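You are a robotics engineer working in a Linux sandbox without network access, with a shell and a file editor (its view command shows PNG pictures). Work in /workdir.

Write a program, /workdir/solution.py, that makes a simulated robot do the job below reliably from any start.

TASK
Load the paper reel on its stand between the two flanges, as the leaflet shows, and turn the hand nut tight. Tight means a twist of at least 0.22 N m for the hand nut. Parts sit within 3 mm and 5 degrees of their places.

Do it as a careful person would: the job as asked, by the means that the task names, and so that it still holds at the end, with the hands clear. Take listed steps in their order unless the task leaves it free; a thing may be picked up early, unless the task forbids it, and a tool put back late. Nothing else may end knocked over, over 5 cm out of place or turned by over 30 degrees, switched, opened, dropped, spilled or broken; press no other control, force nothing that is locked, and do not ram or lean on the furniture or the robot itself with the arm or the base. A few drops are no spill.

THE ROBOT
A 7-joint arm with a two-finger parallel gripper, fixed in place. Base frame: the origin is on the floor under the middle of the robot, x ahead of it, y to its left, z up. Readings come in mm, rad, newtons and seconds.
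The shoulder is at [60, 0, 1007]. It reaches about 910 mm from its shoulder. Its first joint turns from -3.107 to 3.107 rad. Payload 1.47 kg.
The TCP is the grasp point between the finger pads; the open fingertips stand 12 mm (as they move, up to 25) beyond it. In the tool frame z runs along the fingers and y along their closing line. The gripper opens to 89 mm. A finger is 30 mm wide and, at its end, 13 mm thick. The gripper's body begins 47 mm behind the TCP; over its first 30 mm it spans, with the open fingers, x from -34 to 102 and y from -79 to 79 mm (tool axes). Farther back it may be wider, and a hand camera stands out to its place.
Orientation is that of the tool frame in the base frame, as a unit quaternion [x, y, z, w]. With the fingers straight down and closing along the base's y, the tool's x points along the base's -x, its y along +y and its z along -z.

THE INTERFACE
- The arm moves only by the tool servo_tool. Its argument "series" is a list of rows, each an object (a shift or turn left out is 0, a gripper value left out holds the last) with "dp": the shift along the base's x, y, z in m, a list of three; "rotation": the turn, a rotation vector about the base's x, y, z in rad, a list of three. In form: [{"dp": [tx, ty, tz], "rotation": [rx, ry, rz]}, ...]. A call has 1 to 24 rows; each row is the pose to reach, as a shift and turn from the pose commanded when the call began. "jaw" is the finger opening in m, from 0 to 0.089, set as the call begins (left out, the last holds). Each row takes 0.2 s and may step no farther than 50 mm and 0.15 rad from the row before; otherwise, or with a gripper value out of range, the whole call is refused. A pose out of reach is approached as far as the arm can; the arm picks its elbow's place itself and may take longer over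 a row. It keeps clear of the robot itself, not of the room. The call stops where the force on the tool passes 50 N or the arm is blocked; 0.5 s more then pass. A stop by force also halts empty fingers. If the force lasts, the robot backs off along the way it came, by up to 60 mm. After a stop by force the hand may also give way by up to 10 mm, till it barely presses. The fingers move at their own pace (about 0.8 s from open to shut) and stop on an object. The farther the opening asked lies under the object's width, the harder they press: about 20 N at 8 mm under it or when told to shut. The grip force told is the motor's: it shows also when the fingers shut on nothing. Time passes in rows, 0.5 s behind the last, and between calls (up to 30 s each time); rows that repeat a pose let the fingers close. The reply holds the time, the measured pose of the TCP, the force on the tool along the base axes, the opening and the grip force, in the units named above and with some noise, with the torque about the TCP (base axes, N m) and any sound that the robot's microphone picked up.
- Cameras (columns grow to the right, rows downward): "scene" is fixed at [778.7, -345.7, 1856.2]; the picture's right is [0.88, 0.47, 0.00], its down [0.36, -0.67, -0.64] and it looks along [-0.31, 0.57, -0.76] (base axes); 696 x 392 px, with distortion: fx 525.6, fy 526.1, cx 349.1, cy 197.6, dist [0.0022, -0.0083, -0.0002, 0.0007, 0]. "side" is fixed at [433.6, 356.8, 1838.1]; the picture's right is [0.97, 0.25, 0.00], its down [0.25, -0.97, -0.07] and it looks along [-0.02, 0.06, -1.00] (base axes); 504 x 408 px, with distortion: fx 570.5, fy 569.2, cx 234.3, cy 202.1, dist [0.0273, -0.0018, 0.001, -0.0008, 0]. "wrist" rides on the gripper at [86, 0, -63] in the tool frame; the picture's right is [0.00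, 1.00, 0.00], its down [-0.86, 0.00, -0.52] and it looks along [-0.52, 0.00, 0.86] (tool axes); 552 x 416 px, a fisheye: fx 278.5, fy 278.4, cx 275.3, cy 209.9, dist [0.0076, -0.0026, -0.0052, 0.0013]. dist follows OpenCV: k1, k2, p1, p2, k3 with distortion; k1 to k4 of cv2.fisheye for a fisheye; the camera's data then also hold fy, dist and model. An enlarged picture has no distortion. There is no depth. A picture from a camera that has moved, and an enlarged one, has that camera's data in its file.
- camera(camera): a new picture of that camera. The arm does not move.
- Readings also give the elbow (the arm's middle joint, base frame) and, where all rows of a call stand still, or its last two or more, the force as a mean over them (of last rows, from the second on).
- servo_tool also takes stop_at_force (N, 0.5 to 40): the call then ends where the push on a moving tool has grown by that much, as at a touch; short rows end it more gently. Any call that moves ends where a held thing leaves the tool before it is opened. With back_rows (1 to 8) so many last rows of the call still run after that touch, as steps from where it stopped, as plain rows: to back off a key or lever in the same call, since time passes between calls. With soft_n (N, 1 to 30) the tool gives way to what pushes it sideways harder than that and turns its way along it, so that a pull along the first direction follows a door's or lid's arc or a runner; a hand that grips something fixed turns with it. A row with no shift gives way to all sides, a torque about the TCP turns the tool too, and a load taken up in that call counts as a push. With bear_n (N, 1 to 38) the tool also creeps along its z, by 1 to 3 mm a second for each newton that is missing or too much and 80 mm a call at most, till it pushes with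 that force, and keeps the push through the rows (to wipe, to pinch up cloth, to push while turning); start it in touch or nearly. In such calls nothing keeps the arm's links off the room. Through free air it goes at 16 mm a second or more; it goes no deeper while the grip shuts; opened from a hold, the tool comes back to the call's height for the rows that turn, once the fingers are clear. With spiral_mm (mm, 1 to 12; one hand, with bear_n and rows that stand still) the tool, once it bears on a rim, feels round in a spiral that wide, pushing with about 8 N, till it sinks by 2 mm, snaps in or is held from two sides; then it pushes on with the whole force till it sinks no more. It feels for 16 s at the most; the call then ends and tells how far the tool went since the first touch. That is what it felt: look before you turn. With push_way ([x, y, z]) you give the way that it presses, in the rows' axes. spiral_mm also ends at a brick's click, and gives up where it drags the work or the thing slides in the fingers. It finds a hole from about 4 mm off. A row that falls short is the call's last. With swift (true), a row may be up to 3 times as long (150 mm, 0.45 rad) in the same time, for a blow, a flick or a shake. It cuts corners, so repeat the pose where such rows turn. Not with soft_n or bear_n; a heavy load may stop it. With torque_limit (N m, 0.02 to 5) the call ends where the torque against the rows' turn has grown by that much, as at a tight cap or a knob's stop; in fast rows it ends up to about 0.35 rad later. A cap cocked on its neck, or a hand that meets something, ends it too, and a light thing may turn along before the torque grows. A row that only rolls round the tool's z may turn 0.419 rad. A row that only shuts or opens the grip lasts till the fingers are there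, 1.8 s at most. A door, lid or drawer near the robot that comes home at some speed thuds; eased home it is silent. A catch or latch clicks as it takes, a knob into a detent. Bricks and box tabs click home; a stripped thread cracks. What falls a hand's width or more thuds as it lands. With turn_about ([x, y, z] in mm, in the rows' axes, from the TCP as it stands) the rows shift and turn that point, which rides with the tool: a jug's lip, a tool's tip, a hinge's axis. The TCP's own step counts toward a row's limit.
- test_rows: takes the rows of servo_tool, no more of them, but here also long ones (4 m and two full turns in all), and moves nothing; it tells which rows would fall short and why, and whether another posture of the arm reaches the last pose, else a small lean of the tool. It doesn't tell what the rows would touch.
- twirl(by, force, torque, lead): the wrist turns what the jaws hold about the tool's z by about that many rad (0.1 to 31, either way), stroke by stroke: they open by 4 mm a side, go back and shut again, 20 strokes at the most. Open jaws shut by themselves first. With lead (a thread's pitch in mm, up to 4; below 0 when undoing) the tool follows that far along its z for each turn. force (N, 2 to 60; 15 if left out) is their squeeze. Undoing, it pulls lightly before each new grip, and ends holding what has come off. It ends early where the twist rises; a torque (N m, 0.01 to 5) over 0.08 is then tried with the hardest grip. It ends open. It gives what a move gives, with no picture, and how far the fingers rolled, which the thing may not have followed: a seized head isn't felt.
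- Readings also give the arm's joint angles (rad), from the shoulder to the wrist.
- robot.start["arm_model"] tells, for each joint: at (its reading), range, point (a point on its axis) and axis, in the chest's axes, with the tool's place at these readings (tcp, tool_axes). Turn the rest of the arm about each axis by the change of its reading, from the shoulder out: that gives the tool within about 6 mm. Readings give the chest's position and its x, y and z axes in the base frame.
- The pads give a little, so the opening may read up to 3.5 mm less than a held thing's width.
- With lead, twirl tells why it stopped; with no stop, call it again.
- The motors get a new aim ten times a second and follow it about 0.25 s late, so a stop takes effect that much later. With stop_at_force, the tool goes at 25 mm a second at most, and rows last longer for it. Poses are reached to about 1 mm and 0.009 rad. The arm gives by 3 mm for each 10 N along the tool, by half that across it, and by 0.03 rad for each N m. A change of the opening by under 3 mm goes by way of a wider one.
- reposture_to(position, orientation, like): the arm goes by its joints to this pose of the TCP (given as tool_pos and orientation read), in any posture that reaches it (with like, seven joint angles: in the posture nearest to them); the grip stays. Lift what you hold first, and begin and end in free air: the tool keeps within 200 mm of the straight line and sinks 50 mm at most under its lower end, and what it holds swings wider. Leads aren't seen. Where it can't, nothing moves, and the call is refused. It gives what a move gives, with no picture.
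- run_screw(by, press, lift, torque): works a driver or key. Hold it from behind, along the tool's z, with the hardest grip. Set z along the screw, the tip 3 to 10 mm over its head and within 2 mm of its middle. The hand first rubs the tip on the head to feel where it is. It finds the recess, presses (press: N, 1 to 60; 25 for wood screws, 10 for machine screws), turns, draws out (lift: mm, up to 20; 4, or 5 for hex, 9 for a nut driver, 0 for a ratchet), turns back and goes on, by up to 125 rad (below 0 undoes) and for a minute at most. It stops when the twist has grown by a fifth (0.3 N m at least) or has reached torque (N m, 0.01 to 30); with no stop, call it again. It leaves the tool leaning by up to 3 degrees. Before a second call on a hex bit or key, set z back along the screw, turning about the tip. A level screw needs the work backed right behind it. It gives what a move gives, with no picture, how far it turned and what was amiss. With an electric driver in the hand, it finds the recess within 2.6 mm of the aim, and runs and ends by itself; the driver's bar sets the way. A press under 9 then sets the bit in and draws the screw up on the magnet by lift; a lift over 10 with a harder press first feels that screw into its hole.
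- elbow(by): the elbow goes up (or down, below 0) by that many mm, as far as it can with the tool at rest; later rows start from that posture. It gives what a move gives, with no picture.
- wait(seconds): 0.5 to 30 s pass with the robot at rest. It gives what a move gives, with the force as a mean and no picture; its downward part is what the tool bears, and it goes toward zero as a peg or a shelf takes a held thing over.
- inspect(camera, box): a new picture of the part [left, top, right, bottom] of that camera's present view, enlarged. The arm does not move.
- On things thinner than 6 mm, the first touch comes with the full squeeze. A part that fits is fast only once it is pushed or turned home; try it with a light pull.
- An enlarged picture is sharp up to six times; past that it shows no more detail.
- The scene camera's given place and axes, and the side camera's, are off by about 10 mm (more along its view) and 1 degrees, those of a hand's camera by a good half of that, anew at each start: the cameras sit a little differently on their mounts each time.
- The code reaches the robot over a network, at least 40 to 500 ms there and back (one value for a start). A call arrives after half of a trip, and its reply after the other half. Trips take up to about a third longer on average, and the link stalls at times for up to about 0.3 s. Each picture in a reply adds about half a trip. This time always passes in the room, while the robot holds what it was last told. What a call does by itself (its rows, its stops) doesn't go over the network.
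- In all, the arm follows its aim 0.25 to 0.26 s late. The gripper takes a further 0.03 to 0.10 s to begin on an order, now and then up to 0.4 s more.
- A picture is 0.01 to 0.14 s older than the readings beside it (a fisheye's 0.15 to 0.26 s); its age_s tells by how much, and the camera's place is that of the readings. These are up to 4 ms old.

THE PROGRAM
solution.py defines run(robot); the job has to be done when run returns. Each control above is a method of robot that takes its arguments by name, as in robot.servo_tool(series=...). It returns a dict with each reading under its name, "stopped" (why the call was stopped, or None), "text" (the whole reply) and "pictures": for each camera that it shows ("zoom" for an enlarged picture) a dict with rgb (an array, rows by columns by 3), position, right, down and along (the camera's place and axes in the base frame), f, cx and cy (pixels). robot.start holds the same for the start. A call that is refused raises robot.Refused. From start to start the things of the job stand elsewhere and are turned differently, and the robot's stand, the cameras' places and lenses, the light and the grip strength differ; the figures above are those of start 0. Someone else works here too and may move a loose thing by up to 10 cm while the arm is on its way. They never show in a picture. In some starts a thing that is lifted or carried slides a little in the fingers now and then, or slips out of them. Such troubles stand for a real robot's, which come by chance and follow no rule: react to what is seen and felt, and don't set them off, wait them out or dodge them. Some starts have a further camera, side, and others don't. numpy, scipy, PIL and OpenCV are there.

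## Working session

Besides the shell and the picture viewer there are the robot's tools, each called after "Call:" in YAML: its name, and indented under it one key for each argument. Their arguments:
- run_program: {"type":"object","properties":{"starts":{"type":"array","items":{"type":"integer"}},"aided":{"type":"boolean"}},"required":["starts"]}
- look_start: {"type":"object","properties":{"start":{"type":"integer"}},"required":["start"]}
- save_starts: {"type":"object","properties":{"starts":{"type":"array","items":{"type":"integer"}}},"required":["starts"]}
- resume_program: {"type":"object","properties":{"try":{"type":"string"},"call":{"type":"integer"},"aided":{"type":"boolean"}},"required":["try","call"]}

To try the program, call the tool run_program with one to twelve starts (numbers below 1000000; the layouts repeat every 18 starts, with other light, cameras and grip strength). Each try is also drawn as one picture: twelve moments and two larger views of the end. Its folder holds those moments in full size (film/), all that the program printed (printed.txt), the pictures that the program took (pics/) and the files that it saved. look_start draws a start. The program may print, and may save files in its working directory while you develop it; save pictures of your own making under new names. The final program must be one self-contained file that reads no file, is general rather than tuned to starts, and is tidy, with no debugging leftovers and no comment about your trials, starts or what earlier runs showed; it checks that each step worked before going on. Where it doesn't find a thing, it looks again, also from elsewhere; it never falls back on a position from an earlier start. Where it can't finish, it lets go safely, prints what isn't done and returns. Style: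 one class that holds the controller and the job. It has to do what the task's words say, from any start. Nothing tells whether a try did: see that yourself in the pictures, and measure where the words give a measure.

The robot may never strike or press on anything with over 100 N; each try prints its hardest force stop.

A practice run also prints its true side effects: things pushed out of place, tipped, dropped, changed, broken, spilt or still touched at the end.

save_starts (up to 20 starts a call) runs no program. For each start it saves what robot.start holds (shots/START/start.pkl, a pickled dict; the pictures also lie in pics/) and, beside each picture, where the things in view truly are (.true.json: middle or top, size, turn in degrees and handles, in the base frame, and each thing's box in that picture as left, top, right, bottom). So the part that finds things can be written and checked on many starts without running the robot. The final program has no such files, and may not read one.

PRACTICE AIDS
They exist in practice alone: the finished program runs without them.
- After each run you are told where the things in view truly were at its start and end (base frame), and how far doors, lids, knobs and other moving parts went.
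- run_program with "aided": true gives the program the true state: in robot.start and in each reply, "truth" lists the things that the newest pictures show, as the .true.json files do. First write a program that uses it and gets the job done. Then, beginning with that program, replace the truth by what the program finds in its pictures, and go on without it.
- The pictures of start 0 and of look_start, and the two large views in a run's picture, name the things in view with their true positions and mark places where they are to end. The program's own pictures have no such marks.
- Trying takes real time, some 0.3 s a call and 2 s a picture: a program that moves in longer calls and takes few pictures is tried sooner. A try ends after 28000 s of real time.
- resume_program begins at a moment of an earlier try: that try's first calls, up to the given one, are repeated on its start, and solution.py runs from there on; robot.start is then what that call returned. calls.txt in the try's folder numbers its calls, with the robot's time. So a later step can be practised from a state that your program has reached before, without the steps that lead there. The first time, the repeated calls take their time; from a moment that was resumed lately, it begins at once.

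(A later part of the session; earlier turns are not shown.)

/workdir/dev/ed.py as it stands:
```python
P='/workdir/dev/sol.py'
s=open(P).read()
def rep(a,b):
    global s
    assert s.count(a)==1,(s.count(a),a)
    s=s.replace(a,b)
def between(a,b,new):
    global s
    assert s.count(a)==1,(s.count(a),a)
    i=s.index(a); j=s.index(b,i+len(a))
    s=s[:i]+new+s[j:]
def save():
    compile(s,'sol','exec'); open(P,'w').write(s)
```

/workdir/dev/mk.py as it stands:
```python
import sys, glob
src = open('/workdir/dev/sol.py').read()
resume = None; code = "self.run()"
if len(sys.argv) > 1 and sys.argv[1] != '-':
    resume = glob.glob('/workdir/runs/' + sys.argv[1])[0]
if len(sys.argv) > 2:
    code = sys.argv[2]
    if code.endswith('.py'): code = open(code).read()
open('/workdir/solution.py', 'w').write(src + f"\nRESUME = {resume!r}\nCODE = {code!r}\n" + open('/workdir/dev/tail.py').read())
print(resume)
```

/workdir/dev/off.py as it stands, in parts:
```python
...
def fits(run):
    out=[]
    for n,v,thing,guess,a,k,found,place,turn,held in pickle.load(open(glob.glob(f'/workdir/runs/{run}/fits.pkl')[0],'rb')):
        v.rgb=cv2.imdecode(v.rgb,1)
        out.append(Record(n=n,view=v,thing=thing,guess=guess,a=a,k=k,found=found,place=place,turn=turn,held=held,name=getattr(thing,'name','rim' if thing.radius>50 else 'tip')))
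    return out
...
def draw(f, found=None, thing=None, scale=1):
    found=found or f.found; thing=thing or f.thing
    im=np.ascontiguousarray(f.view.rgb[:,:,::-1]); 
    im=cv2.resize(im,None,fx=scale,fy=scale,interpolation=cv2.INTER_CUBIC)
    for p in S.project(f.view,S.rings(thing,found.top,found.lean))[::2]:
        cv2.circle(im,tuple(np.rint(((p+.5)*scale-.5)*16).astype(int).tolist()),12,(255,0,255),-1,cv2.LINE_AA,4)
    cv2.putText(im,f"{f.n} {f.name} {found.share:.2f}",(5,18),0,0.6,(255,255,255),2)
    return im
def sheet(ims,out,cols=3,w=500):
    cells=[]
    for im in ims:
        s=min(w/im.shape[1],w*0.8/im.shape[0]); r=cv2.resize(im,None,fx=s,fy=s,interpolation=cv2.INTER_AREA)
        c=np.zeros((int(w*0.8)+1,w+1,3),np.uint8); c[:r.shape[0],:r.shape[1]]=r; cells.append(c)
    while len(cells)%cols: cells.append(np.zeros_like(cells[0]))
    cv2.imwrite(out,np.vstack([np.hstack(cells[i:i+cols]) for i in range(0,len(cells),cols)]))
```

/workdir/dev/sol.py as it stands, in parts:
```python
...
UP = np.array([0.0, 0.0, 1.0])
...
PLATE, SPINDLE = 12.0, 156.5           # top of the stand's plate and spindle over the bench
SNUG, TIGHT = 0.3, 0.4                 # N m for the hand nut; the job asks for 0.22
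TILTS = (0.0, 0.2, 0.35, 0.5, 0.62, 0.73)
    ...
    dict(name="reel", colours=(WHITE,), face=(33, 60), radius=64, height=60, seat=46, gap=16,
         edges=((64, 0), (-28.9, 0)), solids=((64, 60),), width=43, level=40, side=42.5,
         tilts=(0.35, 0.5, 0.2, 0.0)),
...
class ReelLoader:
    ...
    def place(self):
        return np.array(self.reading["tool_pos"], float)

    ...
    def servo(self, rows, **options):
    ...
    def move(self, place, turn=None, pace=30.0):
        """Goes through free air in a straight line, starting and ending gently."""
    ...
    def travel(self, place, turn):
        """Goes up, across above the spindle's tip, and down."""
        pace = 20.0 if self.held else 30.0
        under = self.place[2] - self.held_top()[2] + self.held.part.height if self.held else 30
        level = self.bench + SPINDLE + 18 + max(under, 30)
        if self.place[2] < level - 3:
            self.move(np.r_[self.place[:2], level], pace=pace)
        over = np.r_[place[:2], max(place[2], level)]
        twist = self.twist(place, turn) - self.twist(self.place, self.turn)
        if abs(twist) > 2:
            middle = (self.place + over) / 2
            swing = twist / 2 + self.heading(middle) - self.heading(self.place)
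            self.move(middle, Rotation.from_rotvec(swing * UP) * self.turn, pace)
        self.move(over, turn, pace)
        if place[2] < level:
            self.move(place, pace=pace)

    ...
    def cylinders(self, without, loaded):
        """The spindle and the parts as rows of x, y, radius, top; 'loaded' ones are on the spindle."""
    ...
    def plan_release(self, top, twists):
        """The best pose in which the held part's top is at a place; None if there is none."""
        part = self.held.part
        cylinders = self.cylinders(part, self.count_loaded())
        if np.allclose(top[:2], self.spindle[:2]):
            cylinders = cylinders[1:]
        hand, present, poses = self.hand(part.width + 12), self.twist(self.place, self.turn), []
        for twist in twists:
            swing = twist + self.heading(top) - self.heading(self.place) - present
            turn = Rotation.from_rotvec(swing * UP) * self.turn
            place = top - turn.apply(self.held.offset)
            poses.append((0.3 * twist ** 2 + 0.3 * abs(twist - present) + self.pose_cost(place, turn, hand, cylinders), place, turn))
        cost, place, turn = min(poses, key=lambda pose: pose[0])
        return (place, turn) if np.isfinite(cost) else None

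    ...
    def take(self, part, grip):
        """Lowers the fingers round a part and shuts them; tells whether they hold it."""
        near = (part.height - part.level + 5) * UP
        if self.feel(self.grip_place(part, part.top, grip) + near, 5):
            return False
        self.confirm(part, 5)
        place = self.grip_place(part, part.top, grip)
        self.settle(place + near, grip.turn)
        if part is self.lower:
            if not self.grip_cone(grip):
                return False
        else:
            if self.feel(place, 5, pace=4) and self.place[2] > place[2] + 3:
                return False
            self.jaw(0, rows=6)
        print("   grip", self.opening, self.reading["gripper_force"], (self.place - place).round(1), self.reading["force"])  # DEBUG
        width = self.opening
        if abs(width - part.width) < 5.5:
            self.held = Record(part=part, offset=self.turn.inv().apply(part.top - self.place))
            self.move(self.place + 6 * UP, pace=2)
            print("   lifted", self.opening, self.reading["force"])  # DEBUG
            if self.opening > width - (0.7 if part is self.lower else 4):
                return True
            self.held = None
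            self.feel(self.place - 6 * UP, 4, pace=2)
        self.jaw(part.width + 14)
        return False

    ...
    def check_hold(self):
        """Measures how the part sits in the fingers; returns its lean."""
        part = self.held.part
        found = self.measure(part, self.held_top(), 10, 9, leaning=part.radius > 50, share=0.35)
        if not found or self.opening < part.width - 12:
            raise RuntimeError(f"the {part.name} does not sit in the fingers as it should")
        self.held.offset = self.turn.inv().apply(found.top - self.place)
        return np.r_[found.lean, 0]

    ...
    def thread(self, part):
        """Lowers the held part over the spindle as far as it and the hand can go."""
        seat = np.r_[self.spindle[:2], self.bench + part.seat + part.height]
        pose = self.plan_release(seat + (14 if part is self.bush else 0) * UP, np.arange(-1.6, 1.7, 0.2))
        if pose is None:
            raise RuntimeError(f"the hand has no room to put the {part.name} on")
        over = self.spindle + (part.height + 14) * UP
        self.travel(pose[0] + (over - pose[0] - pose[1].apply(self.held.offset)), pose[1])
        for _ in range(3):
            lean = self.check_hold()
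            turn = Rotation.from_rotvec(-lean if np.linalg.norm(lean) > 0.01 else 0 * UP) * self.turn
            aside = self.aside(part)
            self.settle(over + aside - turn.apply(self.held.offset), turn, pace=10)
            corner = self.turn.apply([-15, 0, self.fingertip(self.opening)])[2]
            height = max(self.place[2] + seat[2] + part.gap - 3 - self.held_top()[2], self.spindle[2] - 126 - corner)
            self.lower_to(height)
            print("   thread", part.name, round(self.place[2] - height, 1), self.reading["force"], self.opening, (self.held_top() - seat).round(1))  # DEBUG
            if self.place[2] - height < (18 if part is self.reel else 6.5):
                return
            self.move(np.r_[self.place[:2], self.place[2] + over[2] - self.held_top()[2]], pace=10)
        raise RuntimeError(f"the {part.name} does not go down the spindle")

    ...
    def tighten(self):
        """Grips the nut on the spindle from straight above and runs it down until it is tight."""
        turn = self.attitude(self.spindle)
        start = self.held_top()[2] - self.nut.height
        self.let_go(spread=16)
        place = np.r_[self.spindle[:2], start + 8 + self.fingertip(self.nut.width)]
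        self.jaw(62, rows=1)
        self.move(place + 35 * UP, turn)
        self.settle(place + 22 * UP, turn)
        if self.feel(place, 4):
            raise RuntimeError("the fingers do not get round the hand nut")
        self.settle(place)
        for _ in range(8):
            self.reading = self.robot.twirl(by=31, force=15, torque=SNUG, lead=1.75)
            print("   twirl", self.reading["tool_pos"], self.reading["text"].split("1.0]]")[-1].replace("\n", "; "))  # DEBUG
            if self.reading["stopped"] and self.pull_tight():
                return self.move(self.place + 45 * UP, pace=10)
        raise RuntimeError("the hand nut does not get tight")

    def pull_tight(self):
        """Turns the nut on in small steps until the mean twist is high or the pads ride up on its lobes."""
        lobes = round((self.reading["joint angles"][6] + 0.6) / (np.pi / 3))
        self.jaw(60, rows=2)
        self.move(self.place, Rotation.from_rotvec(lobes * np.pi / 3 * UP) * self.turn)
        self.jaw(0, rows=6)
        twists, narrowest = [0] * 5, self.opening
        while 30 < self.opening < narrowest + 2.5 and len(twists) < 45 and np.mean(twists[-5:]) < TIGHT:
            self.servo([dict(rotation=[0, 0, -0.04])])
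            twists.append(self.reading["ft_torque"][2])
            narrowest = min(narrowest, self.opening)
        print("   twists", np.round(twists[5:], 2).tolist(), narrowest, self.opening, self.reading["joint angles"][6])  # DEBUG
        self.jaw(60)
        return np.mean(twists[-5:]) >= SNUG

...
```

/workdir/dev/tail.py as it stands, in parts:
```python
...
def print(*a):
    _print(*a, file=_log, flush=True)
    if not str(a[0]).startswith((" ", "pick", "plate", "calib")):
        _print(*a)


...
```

```bash
cd /workdir; grep -A14 -E "load_brake" runs/021_start206/log.txt | cut -c1-170 | head -36; echo; grep -B12 -A6 "does not sit" runs/021_start205/log.txt | cut -c1-170; echo; grep -h "  thread " runs/021_*/log.txt | awk '{$1=$1};1' | sort | cut -c1-110 | awk '{printf "%s%s", $0, (NR%2?" | ":"\n")}' | sed 's/thread //g'
```

```text
  [183] load_brake collar t=269.0 q=[1.405, -0.337, -0.628, 2.409, -0.206, 0.672, -0.054]
  [185] pick_brake collar t=271.2 q=[1.415, -0.436, -0.394, 2.314, -0.29, 0.709, 0.208]
pick brake collar [477.7 384.9 756. ] tilt 0.62 twist 1.6 side 0
   measure brake collar [ 0.02 -0.22 -0.01] [0. 0.] 0.83
   measure brake collar [-0.39 -0.01 -0.  ] [ 0. -0.] 0.48
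   grip 40.3 24.0 [ 0.7  0.9 -0.3] [-0.4, 0.1, -0.8]
   lifted 40.3 [0.0, -0.2, -0.4]
  [196] thread_brake collar t=290.3 q=[2.871, -1.004, -2.115, 1.705, -0.255, 0.951, -1.644]
Mishap: the hand has no room to put the brake collar on.
       [481.5 381.3 801.4] [0.2, 0.0, -0.3] 40.3 None
  [196] recover_ t=290.3 q=[2.871, -1.004, -2.115, 1.705, -0.255, 0.951, -1.644]
set down brake collar [508. 379. 756.]
   released [0.8, 0.3, 0.5]
  [204] load_brake collar t=310.8 q=[2.604, -0.597, -1.904, 1.955, -0.007, 0.679, -1.145]
  [206] pick_brake collar t=313.4 q=[1.388, -0.447, -0.365, 2.32, -0.276, 0.716, 0.206]
pick brake collar [507.9 379.2 756. ] tilt 0.62 twist 0.8 side 0
   measure brake collar [ 1.27  2.77 -0.01] [ 0. -0.] 0.85
   measure brake collar [ 0.18 -0.5  -0.01] [0. 0.] 0.71
   grip 41.6 23.8 [-0.9  1.2  0. ] [1.1, 0.0, 0.7]
   lifted 41.6 [-0.1, 0.1, -0.3]
  [218] thread_brake collar t=331.9 q=[2.892, -0.712, -2.257, 2.121, 0.061, 0.204, -1.155]
   measure brake collar [-0.99  0.37 -0.49] [-0.  0.] 0.81
   thread brake collar 2.5 [-1.5, -0.3, 0.4] 41.6 [ 0.6 -0.5 -0.5]
   released [0.5, -0.1, 1.1]
  [227] is_seated_brake collar t=346.8 q=[2.066, -0.183, -1.112, 2.487, 0.482, 0.194, -0.899]
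   measure brake collar [ 1.03 -0.45 -1.36] [0. 0.] 0.92
   measure brake collar [ 0.17  0.38 -1.43] [-0. -0.] 0.85
   seat brake collar [ 0.61 -0.04 -0.09]

   measure lower flange [ 0.5   0.95 -0.17] [0. 0.] 0.85
   measure lower flange [-0.44  0.26  0.05] [ 0. -0.] 0.83
   seat lower flange [-0.    0.63  0.6 ]
  [178] load_reel t=252.0 q=[0.627, -0.213, 0.211, 2.379, 0.206, 0.637, -0.365]
  [180] pick_reel t=254.1 q=[0.688, -0.4, 0.333, 2.29, 0.222, 0.702, -0.162]
pick reel [338.9 611.5 799.9] tilt 0.35 twist -0.0 side 42.5
   measure reel [ 0.23 -0.71 -0.01] [ 0. -0.] 0.88
   measure reel [ 0.98  0.04 -0.  ] [ 0. -0.] 0.84
   grip 43.1 24.5 [ 0.1 -0.3 -0. ] [-1.9, 1.7, 2.6]
   lifted 43.1 [-0.4, 0.2, -4.5]
  [191] thread_reel t=270.7 q=[0.792, 0.635, 0.319, 1.698, -0.316, 0.501, 0.131]
   measure reel [-9.96  3.6   0.61] [-0.016 -0.021] 0.19
Mishap: the reel does not sit in the fingers as it should.
       [351.3 433.1 981.4] [2.3, 1.5, 5.2] 39.3 None
  [195] recover_ t=276.6 q=[0.548, -0.072, 0.415, 2.197, 0.103, 0.653, -0.155]
set down reel [349. 625. 800.]
   released [-0.1, 0.7, -0.3]
  [202] load_reel t=291.0 q=[0.749, 0.553, 0.403, 1.511, -0.25, 0.771, 0.063]
   measure reel [0.27 3.59 0.  ] [ 0. -0.] 0.94

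brake collar 1.8 [-0.2, -0.9, 3.0] 41.5 [-0. 0.6 -1.2] | brake collar 2.2 [-0.9, 0.0, 0.9] 41.2 [ 0.5 0.3 -0.8]
brake collar 2.3 [-0.1, 2.4, 1.1] 39.9 [-0.4 -0.5 -0.7] | brake collar 2.3 [-0.3, -0.1, 4.5] 40.1 [-0.3 -0.1 -0.7]
brake collar 2.3 [1.2, 0.0, 5.2] 41.9 [-0.2 0.1 -0.7] | brake collar 2.4 [-0.7, -1.1, 4.2] 41.6 [-0.1 0.4 -0.6]
brake collar 2.4 [1.6, -2.0, 2.9] 41.6 [-0.4 -0.1 -0.6] | brake collar 2.5 [-0.1, -1.5, 4.5] 40.8 [-0.3 0.1 -0.5]
brake collar 2.5 [-1.5, -0.3, 0.4] 41.6 [ 0.6 -0.5 -0.5] | brake collar 2.5 [1.9, -1.4, 4.6] 41.9 [-0.2 0.7 -0.5]
brake collar 3.0 [1.0, -0.2, -0.2] 40.4 [ 0.2 0.1 -0. ] | brake collar 3.5 [-0.7, 0.1, 0.3] 41.0 [0.2 0.2 0.5]
bush -0.1 [0.4, -0.3, -1.7] 37.2 [-0.9 -0. 14.1] | bush -0.3 [0.4, -0.2, -2.3] 37.2 [ 0.5 0.1 13.7]
bush -0.3 [1.6, 2.3, -0.5] 38.0 [-0.3 -0.8 14.8] | bush -0.3 [2.5, 1.0, -1.2] 36.5 [ 0.3 -0.9 14.4]
bush -0.5 [1.0, -3.1, -0.9] 37.6 [-0.2 0.4 13.5] | bush -0.7 [-0.4, 0.9, -0.6] 37.6 [-0.2 -0.2 12.8]
bush -0.7 [-1.4, -0.2, -0.8] 36.3 [ 0.6 -0.7 13.1] | bush -0.9 [0.5, 0.4, -1.0] 37.3 [ 0.4 -0.8 14.7]
bush -1.9 [-0.5, 0.4, -2.5] 36.1 [ 0.5 0.4 11.3] | bush 0.1 [-0.4, 0.1, -1.9] 36.9 [ 0.4 0.3 14.4]
bush 0.3 [-1.4, -3.2, 0.0] 37.5 [ 0.3 0.2 16.7] | bush 0.4 [0.4, -0.5, -0.9] 37.9 [ 0.3 0.3 16.3]
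hand nut 1.8 [-3.0, -0.2, 0.9] 45.0 [-0.1 -0.2 8.3] | hand nut 1.8 [0.1, -0.2, 0.3] 41.1 [-0.3 -0.3 8.3]
hand nut 2.2 [-0.4, 0.6, 0.2] 42.8 [-0.3 0.1 8.7] | hand nut 2.2 [-0.7, 0.1, -0.4] 42.7 [ 0.5 -0.8 8.7]
hand nut 2.2 [-2.5, 0.0, -3.7] 44.5 [-0.6 -0.1 8.7] | hand nut 2.2 [0.0, -0.8, 1.5] 43.4 [ 0. -0.5 8.7]
hand nut 2.2 [0.0, 0.5, -0.2] 40.8 [ 0. -0.5 8.7] | hand nut 2.2 [0.3, 0.9, 2.0] 44.7 [-0.2 -0.7 8.7]
hand nut 2.3 [0.2, 0.2, 1.7] 42.5 [ 0.2 -0.8 8.8] | hand nut 2.4 [-0.9, 0.0, -0.1] 42.3 [-0.2 -0.3 8.9]
hand nut 2.4 [0.1, -0.6, -1.0] 43.7 [ 0.1 -0.5 8.9] | hand nut 2.9 [0.6, -0.5, 0.4] 43.9 [ 0.1 -0.4 9.4]
lower flange 2.5 [-0.4, -0.2, -0.2] 49.1 [ 1.1 0.4 -0.5] | lower flange 2.6 [0.1, -1.0, 0.2] 49.2 [-0.3 0.6 -0.4]
lower flange 2.7 [-0.1, -1.3, 0.2] 49.4 [-0.2 0.1 -0.2] | lower flange 2.7 [-0.6, 1.0, 0.3] 48.9 [-0.2 -0.3 -0.3]
lower flange 2.7 [3.1, 1.0, 0.7] 49.4 [-0.1 -0.3 -0.2] | lower flange 2.8 [1.5, 0.3, -2.1] 49.2 [ 0.1 -0.2 -0.2]
lower flange 3.0 [-0.1, 0.0, -1.0] 49.1 [0.7 0.7 0. ] | lower flange 3.0 [-0.3, -1.4, 2.7] 49.1 [ 0.3 0.2 -0. ]
lower flange 3.0 [0.0, -0.3, -1.6] 49.4 [0.6 0.5 0. ] | lower flange 3.0 [0.5, -0.5, 0.3] 49.2 [-0.1 0.6 0.1]
lower flange 3.0 [1.5, -0.4, 0.7] 49.1 [-0.8 0.8 0. ] | lower flange 3.1 [2.0, -2.3, -0.5] 49.3 [-0.4 0.5 0.2]
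lower flange 54.0 [-0.2, -3.2, -1.2] 49.2 [ 0.1 1.1 51. ] | reel -0.3 [-0.7, -0.2, -5.1] 44.0 [ 2.9 -2. 12.8]
reel -0.5 [0.1, 0.5, -5.5] 44.1 [ 2.2 -1.8 12.5] | reel -0.6 [0.0, 0.7, -5.1] 42.3 [ 0.3 -2.9 12.3]
reel -0.7 [-0.6, 0.2, -4.7] 43.9 [ 2.6 -2.2 12.5] | reel -0.8 [-0.4, 0.9, -3.3] 43.3 [ 2. -2.1 12.3]
reel 0.1 [-0.7, 0.3, -6.0] 43.6 [-3.4 1.1 13.1] | reel 0.1 [-1.1, 0.2, -4.4] 44.5 [ 2.8 -2.2 13.2]
reel 0.1 [0.4, 0.0, -4.1] 44.5 [-3.6 1.3 13.2] | reel 0.2 [-0.6, -0.1, -4.7] 44.1 [ 2.2 -1.9 13.2]
reel 0.6 [-0.9, 1.0, -5.1] 43.3 [ 3.3 -1.2 13.4] | reel 0.6 [0.7, -0.4, -4.8] 43.2 [-3.7 0.6 13.6]
reel 1.0 [0.2, -0.1, -4.1] 43.7 [ 2.5 -0.9 14. ] | upper flange 2.4 [-0.9, -0.2, 2.2] 39.9 [ 0.2 0.2 -0.6]
upper flange 2.8 [-1.3, -1.9, 3.1] 39.7 [ 0.2 -0.2 -0.2] | upper flange 2.8 [0.0, 0.4, 2.2] 39.6 [-0.2 -0.5 -0.2]
upper flange 2.9 [-0.7, -1.0, 2.9] 37.9 [ 0.2 0.9 -0.1] | upper flange 2.9 [-1.3, -0.6, -0.2] 39.7 [ 0.6 -0. -0.1]
upper flange 2.9 [0.9, -0.9, 0.3] 40.0 [-0.6 -0.1 -0.1] | upper flange 3.1 [-0.5, 0.2, -2.3] 37.8 [0.2 0.4 0.1]
upper flange 3.1 [-0.6, 0.0, -2.9] 39.9 [0.3 0.4 0.1] | upper flange 3.1 [0.0, -0.5, 0.0] 40.0 [ 0.3 -0.5 0.1]
upper flange 3.1 [0.8, -0.9, 4.2] 40.2 [-0.6 -0.2 0.1] | upper flange 3.4 [-0.8, 1.3, -3.0] 37.9 [0.3 1.2 0.4]
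upper flange 3.4 [0.7, 0.4, 2.5] 37.5 [-0.6 -0.6 0.4] | 
```

```bash
cd /workdir; python3 - <<'EOF'
import sys; sys.path.insert(0,'dev')
from off import *
F=fits('021_start205')
sel=[f for f in F if f.name=='reel' and f.held]
F=fits('021_start206')
sel+=[f for f in F if f.name=='brake collar' and f.found.share<0.5]
sheet([draw(f) for f in sel],'/tmp/a.png',3,500)
EOF
awk '$1>=189 && $1<=202' runs/021_start205/trace.txt | cut -c1-170;  for d in runs/021_*; do grep -A2 "thread_" $d/log.txt | grep measure | awk '{$1=$1};1' | sed 's/measure //' | tr '\n' '|'; echo; done | cut -c1-330
```

```text
189 servo_tool t=267.5 p=[377.9, 590.7, 807.1] F=[-1.9, 1.7, 2.6] w=43.1 g=24.5 q=[0.808, 0.691, 0.298, 1.696, -0.335, 0.45, 0.145]   jaw=0.0
190 servo_tool t=269.0 p=[378.1, 591.4, 811.2] F=[-0.4, 0.2, -4.5] w=43.1 g=25.1 q=[0.813, 0.684, 0.295, 1.693, -0.337, 0.463, 0.148]   
191 servo_tool t=270.7 p=[378.2, 590.3, 837.2] F=[-1.5, -0.3, -5.0] w=43.1 g=24.2 q=[0.792, 0.635, 0.319, 1.698, -0.316, 0.501, 0.131]   
192 servo_tool t=273.1 p=[377.7, 591.2, 982.5] F=[1.1, 0.5, -5.2] w=41.3 g=20.1 q=[0.749, 0.463, 0.403, 1.536, -0.213, 0.838, 0.058]   
193 servo_tool t=275.6 p=[350.6, 433.7, 983.6] F=[0.8, 1.4, -0.9] w=39.3 g=24.4 q=[0.548, -0.068, 0.417, 2.183, 0.096, 0.675, -0.152]   
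194 servo_tool t=276.6 p=[351.3, 433.1, 981.4] F=[2.3, 1.5, 5.2] w=39.3 g=23.8 q=[0.548, -0.072, 0.415, 2.197, 0.103, 0.653, -0.155]   
196 servo_tool t=279.7 p=[384.7, 602.9, 975.3] F=[0.0, -0.2, -5.0] w=38.6 g=23.4 q=[0.754, 0.518, 0.41, 1.477, -0.243, 0.843, 0.07]   
197 servo_tool t=281.5 p=[388.8, 605.4, 876.6] F=[-0.9, 0.7, -6.2] w=38.6 g=23.9 q=[0.77, 0.635, 0.367, 1.583, -0.3, 0.623, 0.096]   
198 servo_tool t=284.2 p=[388.5, 605.4, 844.9] F=[0.9, 0.1, -2.9] w=38.6 g=23.9 q=[0.78, 0.682, 0.344, 1.602, -0.319, 0.553, 0.112]  stopped in row 11: the force on the t
199 servo_tool t=285.7 p=[390.3, 604.4, 844.8] F=[-0.1, 0.7, -0.3] w=45.4 g=0.1 q=[0.777, 0.684, 0.346, 1.6, -0.318, 0.555, 0.106]   jaw=0.0456
200 servo_tool t=287.3 p=[388.8, 604.3, 875.4] F=[0.2, -0.2, 0.4] w=45.4 g=0.0 q=[0.766, 0.635, 0.367, 1.59, -0.297, 0.614, 0.094]   
201 servo_tool t=289.2 p=[389.0, 604.6, 946.0] F=[0.8, 0.1, -0.2] w=45.4 g=0.1 q=[0.749, 0.552, 0.403, 1.511, -0.25, 0.771, 0.063]   
202 servo_tool t=291.0 p=[389.0, 604.6, 945.8] F=[0.7, -0.3, -0.6] w=88.8 g=0.1 q=[0.749, 0.553, 0.403, 1.511, -0.25, 0.771, 0.063]   jaw=0.089
bush [-0.31 0.02 0.43] [-0. -0.] 0.92|lower flange [1.81 1.88 0.22] [-0.001 -0.001] 0.88|reel [ 1.72 1.42 -0.09] [ 0.005 -0.003] 0.86|upper flange [-0.33 -0.14 0.14] [-0. -0.003] 0.87|brake collar [-0.4 0.02 -0.14] [-0. 0.] 0.78|hand nut [-0.05 -0.68 -1.39] [ 0. -0.] 0.87|
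bush [ 1.57 -0.16 -0.84] [0. 0.] 0.92|lower flange [ 1.31 0.35 -0.24] [0.004 0.005] 0.88|reel [ 2.44 0.51 -0.95] [ 0.044 -0.025] 0.88|upper flange [ 0.25 -0.92 -0.46] [ 0.004 -0.003] 0.89|brake collar [ 1.46 0.44 -0.46] [-0. 0.] 0.83|hand nut [ 2.49 0.66 -1.64] [0. 0.] 0.6|
bush [ 0.06 -0.05 -0.7 ] [0. 0.] 0.89|lower flange [ 0.96 0.76 -0.05] [0.003 0.004] 0.88|reel [0.29 2.05 0.13] [ 0.003 -0.001] 0.82|upper flange [-0.26 0.2 0.11] [-0.008 0.001] 0.92|brake collar [-0.23 -0.08 -0.65] [-0. 0.] 0.78|hand nut [ 0.36 -0.32 -1.37] [ 0. -0.] 0.85|
bush [ 0.32 0.17 -0.34] [0. 0.] 0.92|lower flange [0.25 0.98 0.21] [-0.004 -0.002] 0.94|reel [-0.06 1.07 0.27] [-0.001 0. ] 0.86|upper flange [-0.16 -0.49 -0.44] [-0.003 0.012] 0.86|brake collar [ 0.45 -0.39 -0.02] [-0. 0.] 0.75|hand nut [ 1.39 0.11 -2.19] [ 0. -0.] 0.74|
bush [ 0.78 -0.51 -0.7 ] [ 0. -0.] 0.88|lower flange [-0.22 0.94 -0.25] [0.001 0.003] 0.88|reel [-9.96 3.6 0.61] [-0.016 -0.021] 0.19|reel [ 0.78 -0.19 0.12] [ 0.008 -0.005] 0.83|upper flange [ 0.68 -0.26 -0.61] [ 0.005 -0.008] 0.81|brake collar [ 0.14 0.13 -0.73] [-0. 0.] 0.82|hand nut [ 0.34 0.2 -1.54] [0. 0.] 0.83|
bush [ 0.13 0.07 -0.8 ] [0. 0.] 1.0|lower flange [ 2.99 0.84 -0.19] [ 0.003 -0.004] 0.87|reel [ 1.44 1.47 -0.83] [ 0.026 -0.031] 0.83|upper flange [ 0.31 0.16 -0.17] [-0.002 -0.001] 0.89|brake collar [-0.99 0.37 -0.49] [-0. 0.] 0.81|hand nut [ 0.53 -0.58 -1.87] [ 0. -0.] 0.88|
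bush [-0.58 -0.74 -1.31] [ 0. -0.] 0.94|lower flange [-0.21 1.55 -0.02] [-0.001 -0.001] 0.88|reel [0.36 2.83 0.23] [ 0.008 -0.009] 0.87|upper flange [-0.23 0.2 0.14] [-0.003 -0.001] 0.86|brake collar [ 0.8 -0.71 -0.28] [-0. 0.] 0.8|hand nut [-0.24 0.15 -1.85] [-0. -0.] 0.6|
bush [-0.56 0.05 -1.1 ] [0. 0.] 0.93|lower flange [ 0.95 1.34 -0.36] [0.001 0.001] 0.84|reel [ 1.4 1.92 -0.25] [0.007 0.001] 0.85|upper flange [ 0.3 -0.15 -0.26] [ 0.004 -0. ] 0.78|[485.4 373.9 946.9] [0.1, -0.8, 1.1] 0.0 stopped in row 9: the held thing left the tool; the commanded pose is now the measured one|brake collar [-1.
[698.1 -82.7 942.6] [-0.5, -0.5, -0.1] 0.0 stopped in row 9: the held thing left the tool; the commanded pose is now the measured one|bush [ 1.19 -0.95 -1.27] [ 0. -0.] 0.94|lower flange [ 4.5 2.83 -2.69] [-0.024 0.029] 0.94|reel [ 2.04 -1.56 -1.98] [ 0.011 -0.088] 0.85|upper flange [-0.15 -0.11 -0.65] [-0.003 0.003] 0.88|brake 
bush [ 0.33 0.4 -0.52] [-0. -0.] 0.99|lower flange [ 0.6 0.23 -0.06] [-0.001 -0.003] 0.86|reel [2.39 1.09 0.02] [0.005 0.005] 0.86|upper flange [ 0.75 0.22 -0.08] [0.005 0. ] 0.87|brake collar [ 0.66 -0.13 -0.48] [-0. 0.] 0.81|hand nut [-0.19 -0.35 -1.9 ] [ 0. -0.] 0.87|
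bush [-0.42 -1.3 -1.47] [ 0. -0.] 0.84|[248.7 456.6 959.8] [0.2, 0.5, 0.1] 0.0 stopped in row 9: the held thing left the tool; the commanded pose is now the measured one|lower flange [ 2.09 0.96 -0.07] [0.002 0. ] 0.59|reel [2.53 0.42 0.2 ] [ 0.008 -0.003] 0.72|upper flange [-0.53 0.54 -0.17] [-0.009 -0.002] 0.81|brake collar [-
bush [ 0.65 -0.11 -1.09] [ 0. -0.] 0.85|lower flange [ 3.65 1.7 -0.02] [0.005 0.003] 0.85|reel [ 2.57 1.02 -0.91] [ 0.035 -0.028] 0.83|upper flange [ 0.07 0.17 -0.14] [0.011 0.005] 0.8|brake collar [-0.5 -0.08 -0.71] [-0. 0.] 0.82|hand nut [ 0.51 -0.89 -1.3 ] [ 0. -0.] 0.76|
```

View /tmp/a.png

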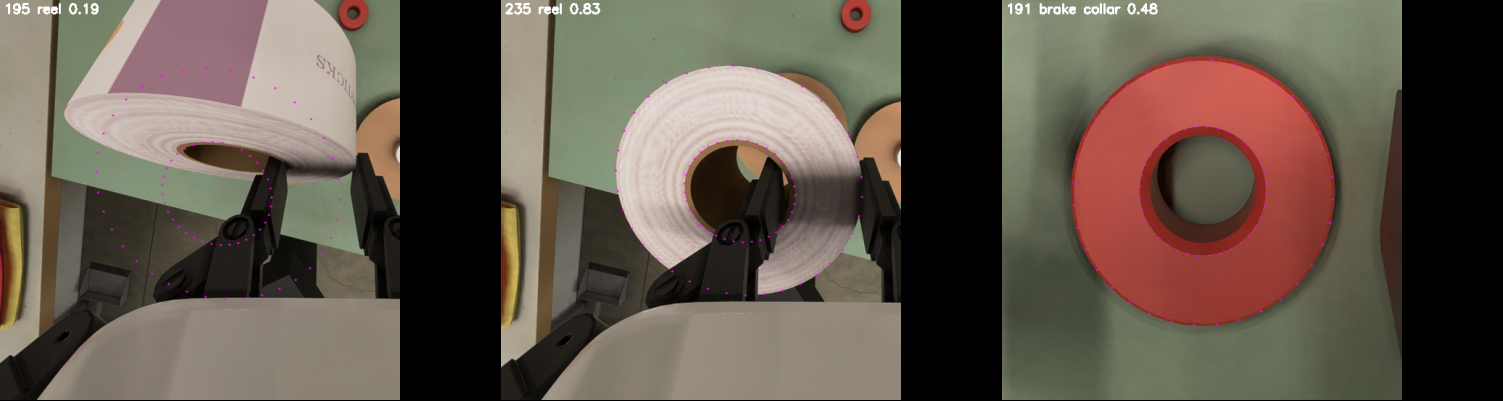

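```bash
cd /workdir; python3 - <<'EOF'
import sys; sys.path.insert(0,'dev')
from ed import *
rep('''            cylinders = cylinders[1:]
''','''            cylinders = cylinders[(cylinders[:, 2] > 30) | (cylinders[:, :2] != self.spindle[:2]).any(1)]
''')
rep("width=43, level=40, side=42.5","width=43, level=33, side=42.5")
rep("SNUG, TIGHT = 0.3, 0.4 ","SNUG, TIGHT = 0.3, 0.38")
rep("torque=SNUG","torque=0.22")
rep('''        twists, narrowest = [0] * 5, self.opening
        while 30 < self.opening < narrowest + 2.5 and len(twists) < 45 and np.mean(twists[-5:]) < TIGHT:
            self.servo([dict(rotation=[0, 0, -0.04])])''','''        twists, narrowest = [0] * 4, self.opening
        while 30 < self.opening < narrowest + 2.5 and len(twists) < 55 and np.mean(twists[-4:]) < TIGHT:
            self.servo([dict(rotation=[0, 0, -0.03])])''')
rep("np.round(twists[5:], 2)","np.round(twists[4:], 2)")
rep("return np.mean(twists[-5:]) >= SNUG","return np.mean(twists[-4:]) >= SNUG")
rep('''        level = self.bench + SPINDLE + 18 + max(under, 30)
        if self.place[2] < level - 3:
            self.move(np.r_[self.place[:2], level], pace=pace)
''','''        level = self.bench + SPINDLE + 22 + max(under, 26)
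        if self.place[2] < level - 3:
            self.move(np.r_[self.place[:2], level], pace=pace)
            if self.held and self.held.sound:
                self.check_hold()
''')
rep("self.held = Record(part=part, offset=","self.held = Record(part=part, sound=True, offset=")
rep('''        if not found or self.opening < part.width - 12:
            raise''','''        if not found or np.linalg.norm(found.lean) > 0.15 or self.opening < part.width - 12:
            self.held.sound = False
            raise''')
rep('''        self.travel(pose[0] + (over - pose[0] - pose[1].apply(self.held.offset)), pose[1])
''','''        self.travel(over + 8 * UP - pose[1].apply(self.held.offset), pose[1])
''')
rep("over = self.spindle + (part.height + 14) * UP","over = self.spindle + (part.height + 12) * UP")
rep("for _ in range(3):\n            try:","for _ in range(5):\n            try:")
save()
EOF
python3 dev/mk.py
cat > dev/st.py <<'EOF'
import sys,glob,re
for d in sorted(glob.glob(f'/workdir/runs/{sys.argv[1]}_*'),key=lambda d:int(d.split('start')[1])):
    L=open(d+'/log.txt').read().splitlines()
    n=int(d.split('start')[1])
    tw=[l.split('twists')[1] for l in L if 'twists' in l]
    cal=[l.split()[-2:] for l in L if l.startswith('calib')]
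    print(n,f'L{n%18}',cal,'heard',[l.split()[1] for l in L if 'heard' in l],tw[-1][-70:] if tw else '',len(tw))
EOF
```

```text
None
```

Call:
run_program:
  starts: [222,223,227,228,230,216,232,233,217,219,225,240]

```text
start 222: the program ran to its end; ended at 613 s after 266 calls; force stops 0; side effects: none; picture: runs/022_start222/film.png
truly, at the start (base frame, mm): bronze bush middle [608.0, 434.0, 747.0], turned -47.0 degrees; hardboard flange middle [57.0, 595.0, 761.0], turned -46.0 degrees; paper reel middle [227.0, 736.0, 770.0], turned -72.0 degrees; hardboard flange middle [366.0, 394.0, 761.0], turned -60.0 degrees; brake collar middle [324.0, 647.0, 748.0], turned 73.0 degrees; hand nut middle [474.0, 492.0, 752.0], turned 156.0 degrees
truly, at the end (base frame, mm): bronze bush middle [280.0, 492.0, 759.0], turned -18.0 degrees; hardboard flange middle [280.0, 491.0, 787.0], turned -79.0 degrees; paper reel middle [279.0, 492.0, 816.0], turned -92.0 degrees; hardboard flange middle [280.0, 492.0, 845.0], turned -81.0 degrees; brake collar middle [279.0, 492.0, 874.0], turned 111.0 degrees; hand nut middle [279.0, 491.0, 894.0], turned 145.0 degrees; leaflet middle [593.0, 650.0, 873.0], turned -45.0 degrees
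set down brake collar [331. 655. 756.]
The reel is loaded and the hand nut is tight.

start 223: the program ran to its end; ended at 574 s after 270 calls; force stops 0; side effects: none; picture: runs/022_start223/film.png
truly, at the start (base frame, mm): bronze bush middle [208.0, 412.0, 747.0], turned -56.0 degrees; hardboard flange middle [95.0, 566.0, 761.0], turned -48.0 degrees; paper reel middle [339.0, 611.0, 770.0], turned 145.0 degrees; hardboard flange middle [452.0, 340.0, 761.0], turned -81.0 degrees; brake collar middle [477.0, 557.0, 748.0], turned -176.0 degrees; hand nut middle [642.0, 406.0, 752.0], turned 130.0 degrees
truly, at the end (base frame, mm): bronze bush middle [314.0, 456.0, 759.0], turned -66.0 degrees; hardboard flange middle [315.0, 456.0, 787.0], turned -78.0 degrees; paper reel middle [316.0, 457.0, 816.0], turned 136.0 degrees; hardboard flange middle [315.0, 456.0, 845.0], turned -61.0 degrees; brake collar middle [314.0, 456.0, 874.0], turned 180.0 degrees; hand nut middle [314.0, 456.0, 894.0], turned 136.0 degrees; leaflet middle [605.0, 696.0, 873.0], turned -43.0 degrees
Mishap: the lower flange is no longer where it was seen.
The reel is loaded and the hand nut is tight.

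start 227: the program ran to its end; ended at 234 s after 146 calls; force stops 10, the hardest at 53 N; side effects: none; picture: runs/022_start227/film.png
truly, at the start (base frame, mm): bronze bush middle [359.0, 456.0, 747.0], turned -105.0 degrees; hardboard flange middle [74.0, 554.0, 761.0], turned 147.0 degrees; paper reel middle [258.0, 628.0, 770.0], turned 49.0 degrees; hardboard flange middle [422.0, 237.0, 761.0], turned -59.0 degrees; brake collar middle [485.0, 379.0, 748.0], turned 124.0 degrees; hand nut middle [587.0, 381.0, 752.0], turned -96.0 degrees; leaflet middle [520.0, 675.0, 873.0], turned -48.0 degrees
truly, at the end (base frame, mm): bronze bush middle [280.0, 421.0, 759.0], turned -86.0 degrees; hardboard flange middle [279.0, 421.0, 787.0], turned 130.0 degrees; paper reel middle [258.0, 628.0, 770.0], turned 49.0 degrees; hardboard flange middle [422.0, 237.0, 761.0], turned -59.0 degrees; brake collar middle [485.0, 379.0, 748.0], turned 124.0 degrees; hand nut middle [587.0, 381.0, 752.0], turned -96.0 degrees; leaflet middle [520.0, 675.0, 873.0], turned -48.0 degrees
set down bush [412. 505. 754.]
Mishap: the arm did not get there (stopped in row 5: the force on the tool passed its limit at 50 N (the readings are from after the stop); the commanded pose is now the measured one).
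set down lower flange [ 61. 559. 782.]
Mishap while clearing the hand: the arm did not get there (stopped in row 4: the force on the tool passed its limit at 53 N (the readings are from after the stop); the commanded pose is now the measured one).
Mishap: the arm did not get there (stopped in row 3: the force on the tool passed its limit at 50 N (the readings are from after the stop); the commanded pose is now the measured one).
set down lower flange [ 61. 559. 782.]
Mishap while clearing the hand: the arm did not get there (stopped in row 4: the force on the tool passed its limit at 50 N (the readings are from after the stop); the commanded pose is now the measured one).
Mishap: the arm did not get there (stopped in row 4: the force on the tool passed its limit at 50 N (the readings are from after the stop); the commanded pose is now the measured one).
set down lower flange [ 61. 559. 782.]
Mishap while clearing the hand: the arm did not get there (stopped in row 4: the force on the tool passed its limit at 50 N (the readings are from after the stop); the commanded pose is now the measured one).
Mishap: the arm did not get there (stopped in row 3: the force on the tool passed its limit at 50 N (the readings are from after the stop); the commanded pose is now the measured one).
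set down lower flange [ 61. 559. 782.]
Mishap while clearing the hand: the arm did not get there (stopped in row 3: the force on the tool passed its limit at 50 N (the readings are from after the stop); the commanded pose is now the measured one).
Mishap: the arm did not get there (stopped in row 3: the force on the tool passed its limit at 50 N (the readings are from after the stop); the commanded pose is now the measured one).
set down lower flange [ 61. 559. 782.]
Mishap while clearing the hand: the arm did not get there (stopped in row 3: the force on the tool passed its limit at 50 N (the readings are from after the stop); the commanded pose is now the measured one).
Not done: lower flange, reel, upper flange, brake collar, hand nut.

start 228: the program ran to its end; ended at 330 s after 168 calls; force stops 0; side effects: none; picture: runs/022_start228/film.png
truly, at the start (base frame, mm): bronze bush middle [701.0, -77.0, 747.0], turned 175.0 degrees; hardboard flange middle [467.0, 188.0, 761.0], turned 9.0 degrees; paper reel middle [653.0, 173.0, 770.0], turned 99.0 degrees; hardboard flange middle [501.0, -176.0, 761.0], turned -112.0 degrees; brake collar middle [630.0, -17.0, 748.0], turned 62.0 degrees; hand nut middle [719.0, -304.0, 752.0], turned -58.0 degrees
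truly, at the end (base frame, mm): bronze bush middle [545.0, 0.0, 759.0], turned 170.0 degrees; hardboard flange middle [464.0, 191.0, 756.0], turned -3.0 degrees; paper reel middle [653.0, 173.0, 770.0], turned 99.0 degrees; hardboard flange middle [501.0, -176.0, 761.0], turned -112.0 degrees; brake collar middle [705.0, -6.0, 748.0], turned 65.0 degrees; hand nut middle [719.0, -304.0, 752.0], turned -58.0 degrees
set down brake collar [706.  -5. 756.]
Mishap: the lower flange slipped out of the fingers.
Mishap: the lower flange is no longer where it was seen.
Mishap: the lower flange is no longer where it was seen.
Mishap: the lower flange is no longer where it was seen.
Mishap: the lower flange is no longer where it was seen.
Not done: lower flange, reel, upper flange, brake collar, hand nut.

start 230: the program ran to its end; ended at 553 s after 269 calls; force stops 0; side effects: none; picture: runs/022_start230/film.png
truly, at the start (base frame, mm): bronze bush middle [314.0, 304.0, 747.0], turned 29.0 degrees; hardboard flange middle [268.0, 469.0, 761.0], turned 138.0 degrees; paper reel middle [382.0, 600.0, 770.0], turned 39.0 degrees; hardboard flange middle [481.0, 242.0, 761.0], turned -56.0 degrees; brake collar middle [605.0, 358.0, 748.0], turned 104.0 degrees; hand nut middle [623.0, 458.0, 752.0], turned 138.0 degrees
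truly, at the end (base frame, mm): bronze bush middle [420.0, 421.0, 759.0], turned 17.0 degrees; hardboard flange middle [420.0, 421.0, 787.0], turned 116.0 degrees; paper reel middle [421.0, 421.0, 816.0], turned 24.0 degrees; hardboard flange middle [421.0, 421.0, 845.0], turned -47.0 degrees; brake collar middle [421.0, 421.0, 874.0], turned 130.0 degrees; hand nut middle [421.0, 421.0, 894.0], turned 122.0 degrees
Mishap: the brake collar is no longer where it was seen.
The reel is loaded and the hand nut is tight.

start 216: the program ran to its end; ended at 588 s after 289 calls; force stops 0; side effects: none; picture: runs/022_start216/film.png
truly, at the start (base frame, mm): bronze bush middle [243.0, 387.0, 747.0], turned -139.0 degrees; hardboard flange middle [195.0, 532.0, 761.0], turned -41.0 degrees; paper reel middle [387.0, 609.0, 770.0], turned 121.0 degrees; hardboard flange middle [533.0, 251.0, 761.0], turned -55.0 degrees; brake collar middle [544.0, 526.0, 748.0], turned 60.0 degrees; hand nut middle [644.0, 397.0, 752.0], turned 133.0 degrees
truly, at the end (base frame, mm): bronze bush middle [421.0, 420.0, 759.0], turned -143.0 degrees; hardboard flange middle [421.0, 421.0, 787.0], turned -64.0 degrees; paper reel middle [422.0, 421.0, 816.0], turned 105.0 degrees; hardboard flange middle [421.0, 421.0, 845.0], turned -44.0 degrees; brake collar middle [420.0, 421.0, 874.0], turned 34.0 degrees; hand nut middle [421.0, 421.0, 894.0], turned 76.0 degrees; leaflet middle [698.0, 636.0, 873.0], turned -42.0 degrees
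set down brake collar [556. 526. 756.]
Mishap: the bush is no longer where it was seen.
The reel is loaded and the hand nut is tight.

start 232: the program ran to its end; ended at 586 s after 277 calls; force stops 0; side effects: none; picture: runs/022_start232/film.png
truly, at the start (base frame, mm): bronze bush middle [627.0, 197.0, 747.0], turned -136.0 degrees; hardboard flange middle [256.0, 435.0, 761.0], turned -8.0 degrees; paper reel middle [475.0, 553.0, 770.0], turned -4.0 degrees; hardboard flange middle [471.0, 262.0, 761.0], turned -43.0 degrees; brake collar middle [587.0, 442.0, 748.0], turned 121.0 degrees; hand nut middle [579.0, 340.0, 752.0], turned 175.0 degrees
truly, at the end (base frame, mm): bronze bush middle [420.0, 421.0, 759.0], turned -105.0 degrees; hardboard flange middle [421.0, 421.0, 787.0], turned -23.0 degrees; paper reel middle [422.0, 421.0, 816.0], turned -22.0 degrees; hardboard flange middle [421.0, 421.0, 845.0], turned -36.0 degrees; brake collar middle [421.0, 421.0, 874.0], turned 96.0 degrees; hand nut middle [421.0, 421.0, 894.0], turned 169.0 degrees
set down reel [397. 586. 800.]
The reel is loaded and the hand nut is tight.

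start 233: the program ran to its end; ended at 668 s after 322 calls; force stops 0; side effects: none; picture: runs/022_start233/film.png
truly, at the start (base frame, mm): bronze bush middle [295.0, 329.0, 747.0], turned 84.0 degrees; hardboard flange middle [160.0, 506.0, 761.0], turned 125.0 degrees; paper reel middle [249.0, 683.0, 770.0], turned 56.0 degrees; hardboard flange middle [480.0, 288.0, 761.0], turned -30.0 degrees; brake collar middle [345.0, 573.0, 748.0], turned 151.0 degrees; hand nut middle [570.0, 425.0, 752.0], turned -33.0 degrees; new element middle [608.0, 7.0, 756.0], turned -45.0 degrees
truly, at the end (base frame, mm): bronze bush middle [314.0, 456.0, 759.0], turned 123.0 degrees; hardboard flange middle [315.0, 456.0, 787.0], turned 97.0 degrees; paper reel middle [315.0, 456.0, 816.0], turned 41.0 degrees; hardboard flange middle [314.0, 456.0, 845.0], turned -15.0 degrees; brake collar middle [315.0, 457.0, 874.0], turned 141.0 degrees; hand nut middle [314.0, 456.0, 894.0], turned -38.0 degrees; leaflet middle [637.0, 643.0, 873.0], turned -45.0 degrees
set down brake collar [394. 601. 756.]
Mishap: the bush is no longer where it was seen.
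Mishap: the lower flange slipped out of the fingers.
The reel is loaded and the hand nut is tight.

start 217: the program ran to its end; ended at 571 s after 272 calls; force stops 0; side effects: none; picture: runs/022_start217/film.png
truly, at the start (base frame, mm): bronze bush middle [643.0, 368.0, 747.0], turned 53.0 degrees; hardboard flange middle [224.0, 514.0, 761.0], turned -42.0 degrees; paper reel middle [436.0, 579.0, 770.0], turned 47.0 degrees; hardboard flange middle [563.0, 237.0, 761.0], turned -60.0 degrees; brake collar middle [532.0, 476.0, 748.0], turned 36.0 degrees; hand nut middle [721.0, 395.0, 752.0], turned -55.0 degrees
truly, at the end (base frame, mm): bronze bush middle [420.0, 421.0, 759.0], turned 72.0 degrees; hardboard flange middle [420.0, 421.0, 787.0], turned -62.0 degrees; paper reel middle [421.0, 421.0, 816.0], turned 38.0 degrees; hardboard flange middle [421.0, 421.0, 845.0], turned -46.0 degrees; brake collar middle [421.0, 421.0, 874.0], turned -2.0 degrees; hand nut middle [421.0, 421.0, 894.0], turned -82.0 degrees; leaflet middle [703.0, 646.0, 873.0], turned -46.0 degrees
set down brake collar [559. 484. 756.]
The reel is loaded and the hand nut is tight.

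start 219: the program ran to its end; ended at 577 s after 272 calls; force stops 0; side effects: none; picture: runs/022_start219/film.png
truly, at the start (base frame, mm): bronze bush middle [724.0, 281.0, 747.0], turned -81.0 degrees; hardboard flange middle [192.0, 439.0, 761.0], turned -44.0 degrees; paper reel middle [330.0, 643.0, 770.0], turned -26.0 degrees; hardboard flange middle [489.0, 193.0, 761.0], turned -80.0 degrees; brake collar middle [497.0, 489.0, 748.0], turned 48.0 degrees; hand nut middle [657.0, 392.0, 752.0], turned -35.0 degrees
truly, at the end (base frame, mm): bronze bush middle [385.0, 385.0, 759.0], turned -60.0 degrees; hardboard flange middle [385.0, 385.0, 787.0], turned -61.0 degrees; paper reel middle [386.0, 385.0, 816.0], turned -39.0 degrees; hardboard flange middle [385.0, 386.0, 845.0], turned -56.0 degrees; brake collar middle [385.0, 386.0, 874.0], turned 10.0 degrees; hand nut middle [385.0, 386.0, 894.0], turned -44.0 degrees
set down brake collar [520. 493. 756.]
The reel is loaded and the hand nut is tight.

start 225: the program ran to its end; ended at 653 s after 274 calls; force stops 0; side effects: none; picture: runs/022_start225/film.png
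truly, at the start (base frame, mm): bronze bush middle [412.0, 510.0, 747.0], turned 128.0 degrees; hardboard flange middle [138.0, 529.0, 761.0], turned -37.0 degrees; paper reel middle [298.0, 647.0, 770.0], turned 165.0 degrees; hardboard flange middle [467.0, 218.0, 761.0], turned -75.0 degrees; brake collar middle [555.0, 373.0, 748.0], turned 54.0 degrees; hand nut middle [592.0, 455.0, 752.0], turned -24.0 degrees
truly, at the end (base frame, mm): bronze bush middle [350.0, 421.0, 759.0], turned 154.0 degrees; hardboard flange middle [350.0, 421.0, 787.0], turned -54.0 degrees; paper reel middle [351.0, 421.0, 816.0], turned 146.0 degrees; hardboard flange middle [350.0, 420.0, 845.0], turned -51.0 degrees; brake collar middle [350.0, 420.0, 874.0], turned 72.0 degrees; hand nut middle [350.0, 421.0, 894.0], turned -35.0 degrees; leaflet middle [600.0, 676.0, 873.0], turned -45.0 degrees
Mishap: the reel slipped out of the fingers.
The reel is loaded and the hand nut is tight.

start 240: the program ran to its end; ended at 621 s after 286 calls; force stops 0; side effects: none; picture: runs/022_start240/film.png
truly, at the start (base frame, mm): bronze bush middle [608.0, 434.0, 747.0], turned -47.0 degrees; hardboard flange middle [57.0, 595.0, 761.0], turned -46.0 degrees; paper reel middle [227.0, 736.0, 770.0], turned -72.0 degrees; hardboard flange middle [365.0, 394.0, 761.0], turned -60.0 degrees; brake collar middle [324.0, 647.0, 748.0], turned 73.0 degrees; hand nut middle [473.0, 492.0, 752.0], turned 157.0 degrees
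truly, at the end (base frame, mm): bronze bush middle [279.0, 491.0, 759.0], turned -19.0 degrees; hardboard flange middle [279.0, 491.0, 787.0], turned -81.0 degrees; paper reel middle [278.0, 492.0, 816.0], turned -96.0 degrees; hardboard flange middle [279.0, 491.0, 845.0], turned -81.0 degrees; brake collar middle [279.0, 491.0, 874.0], turned 65.0 degrees; hand nut middle [279.0, 492.0, 894.0], turned 143.0 degrees; leaflet middle [593.0, 650.0, 873.0], turned -45.0 degrees
set down brake collar [328. 649. 756.]
The reel is loaded and the hand nut is tight.
```

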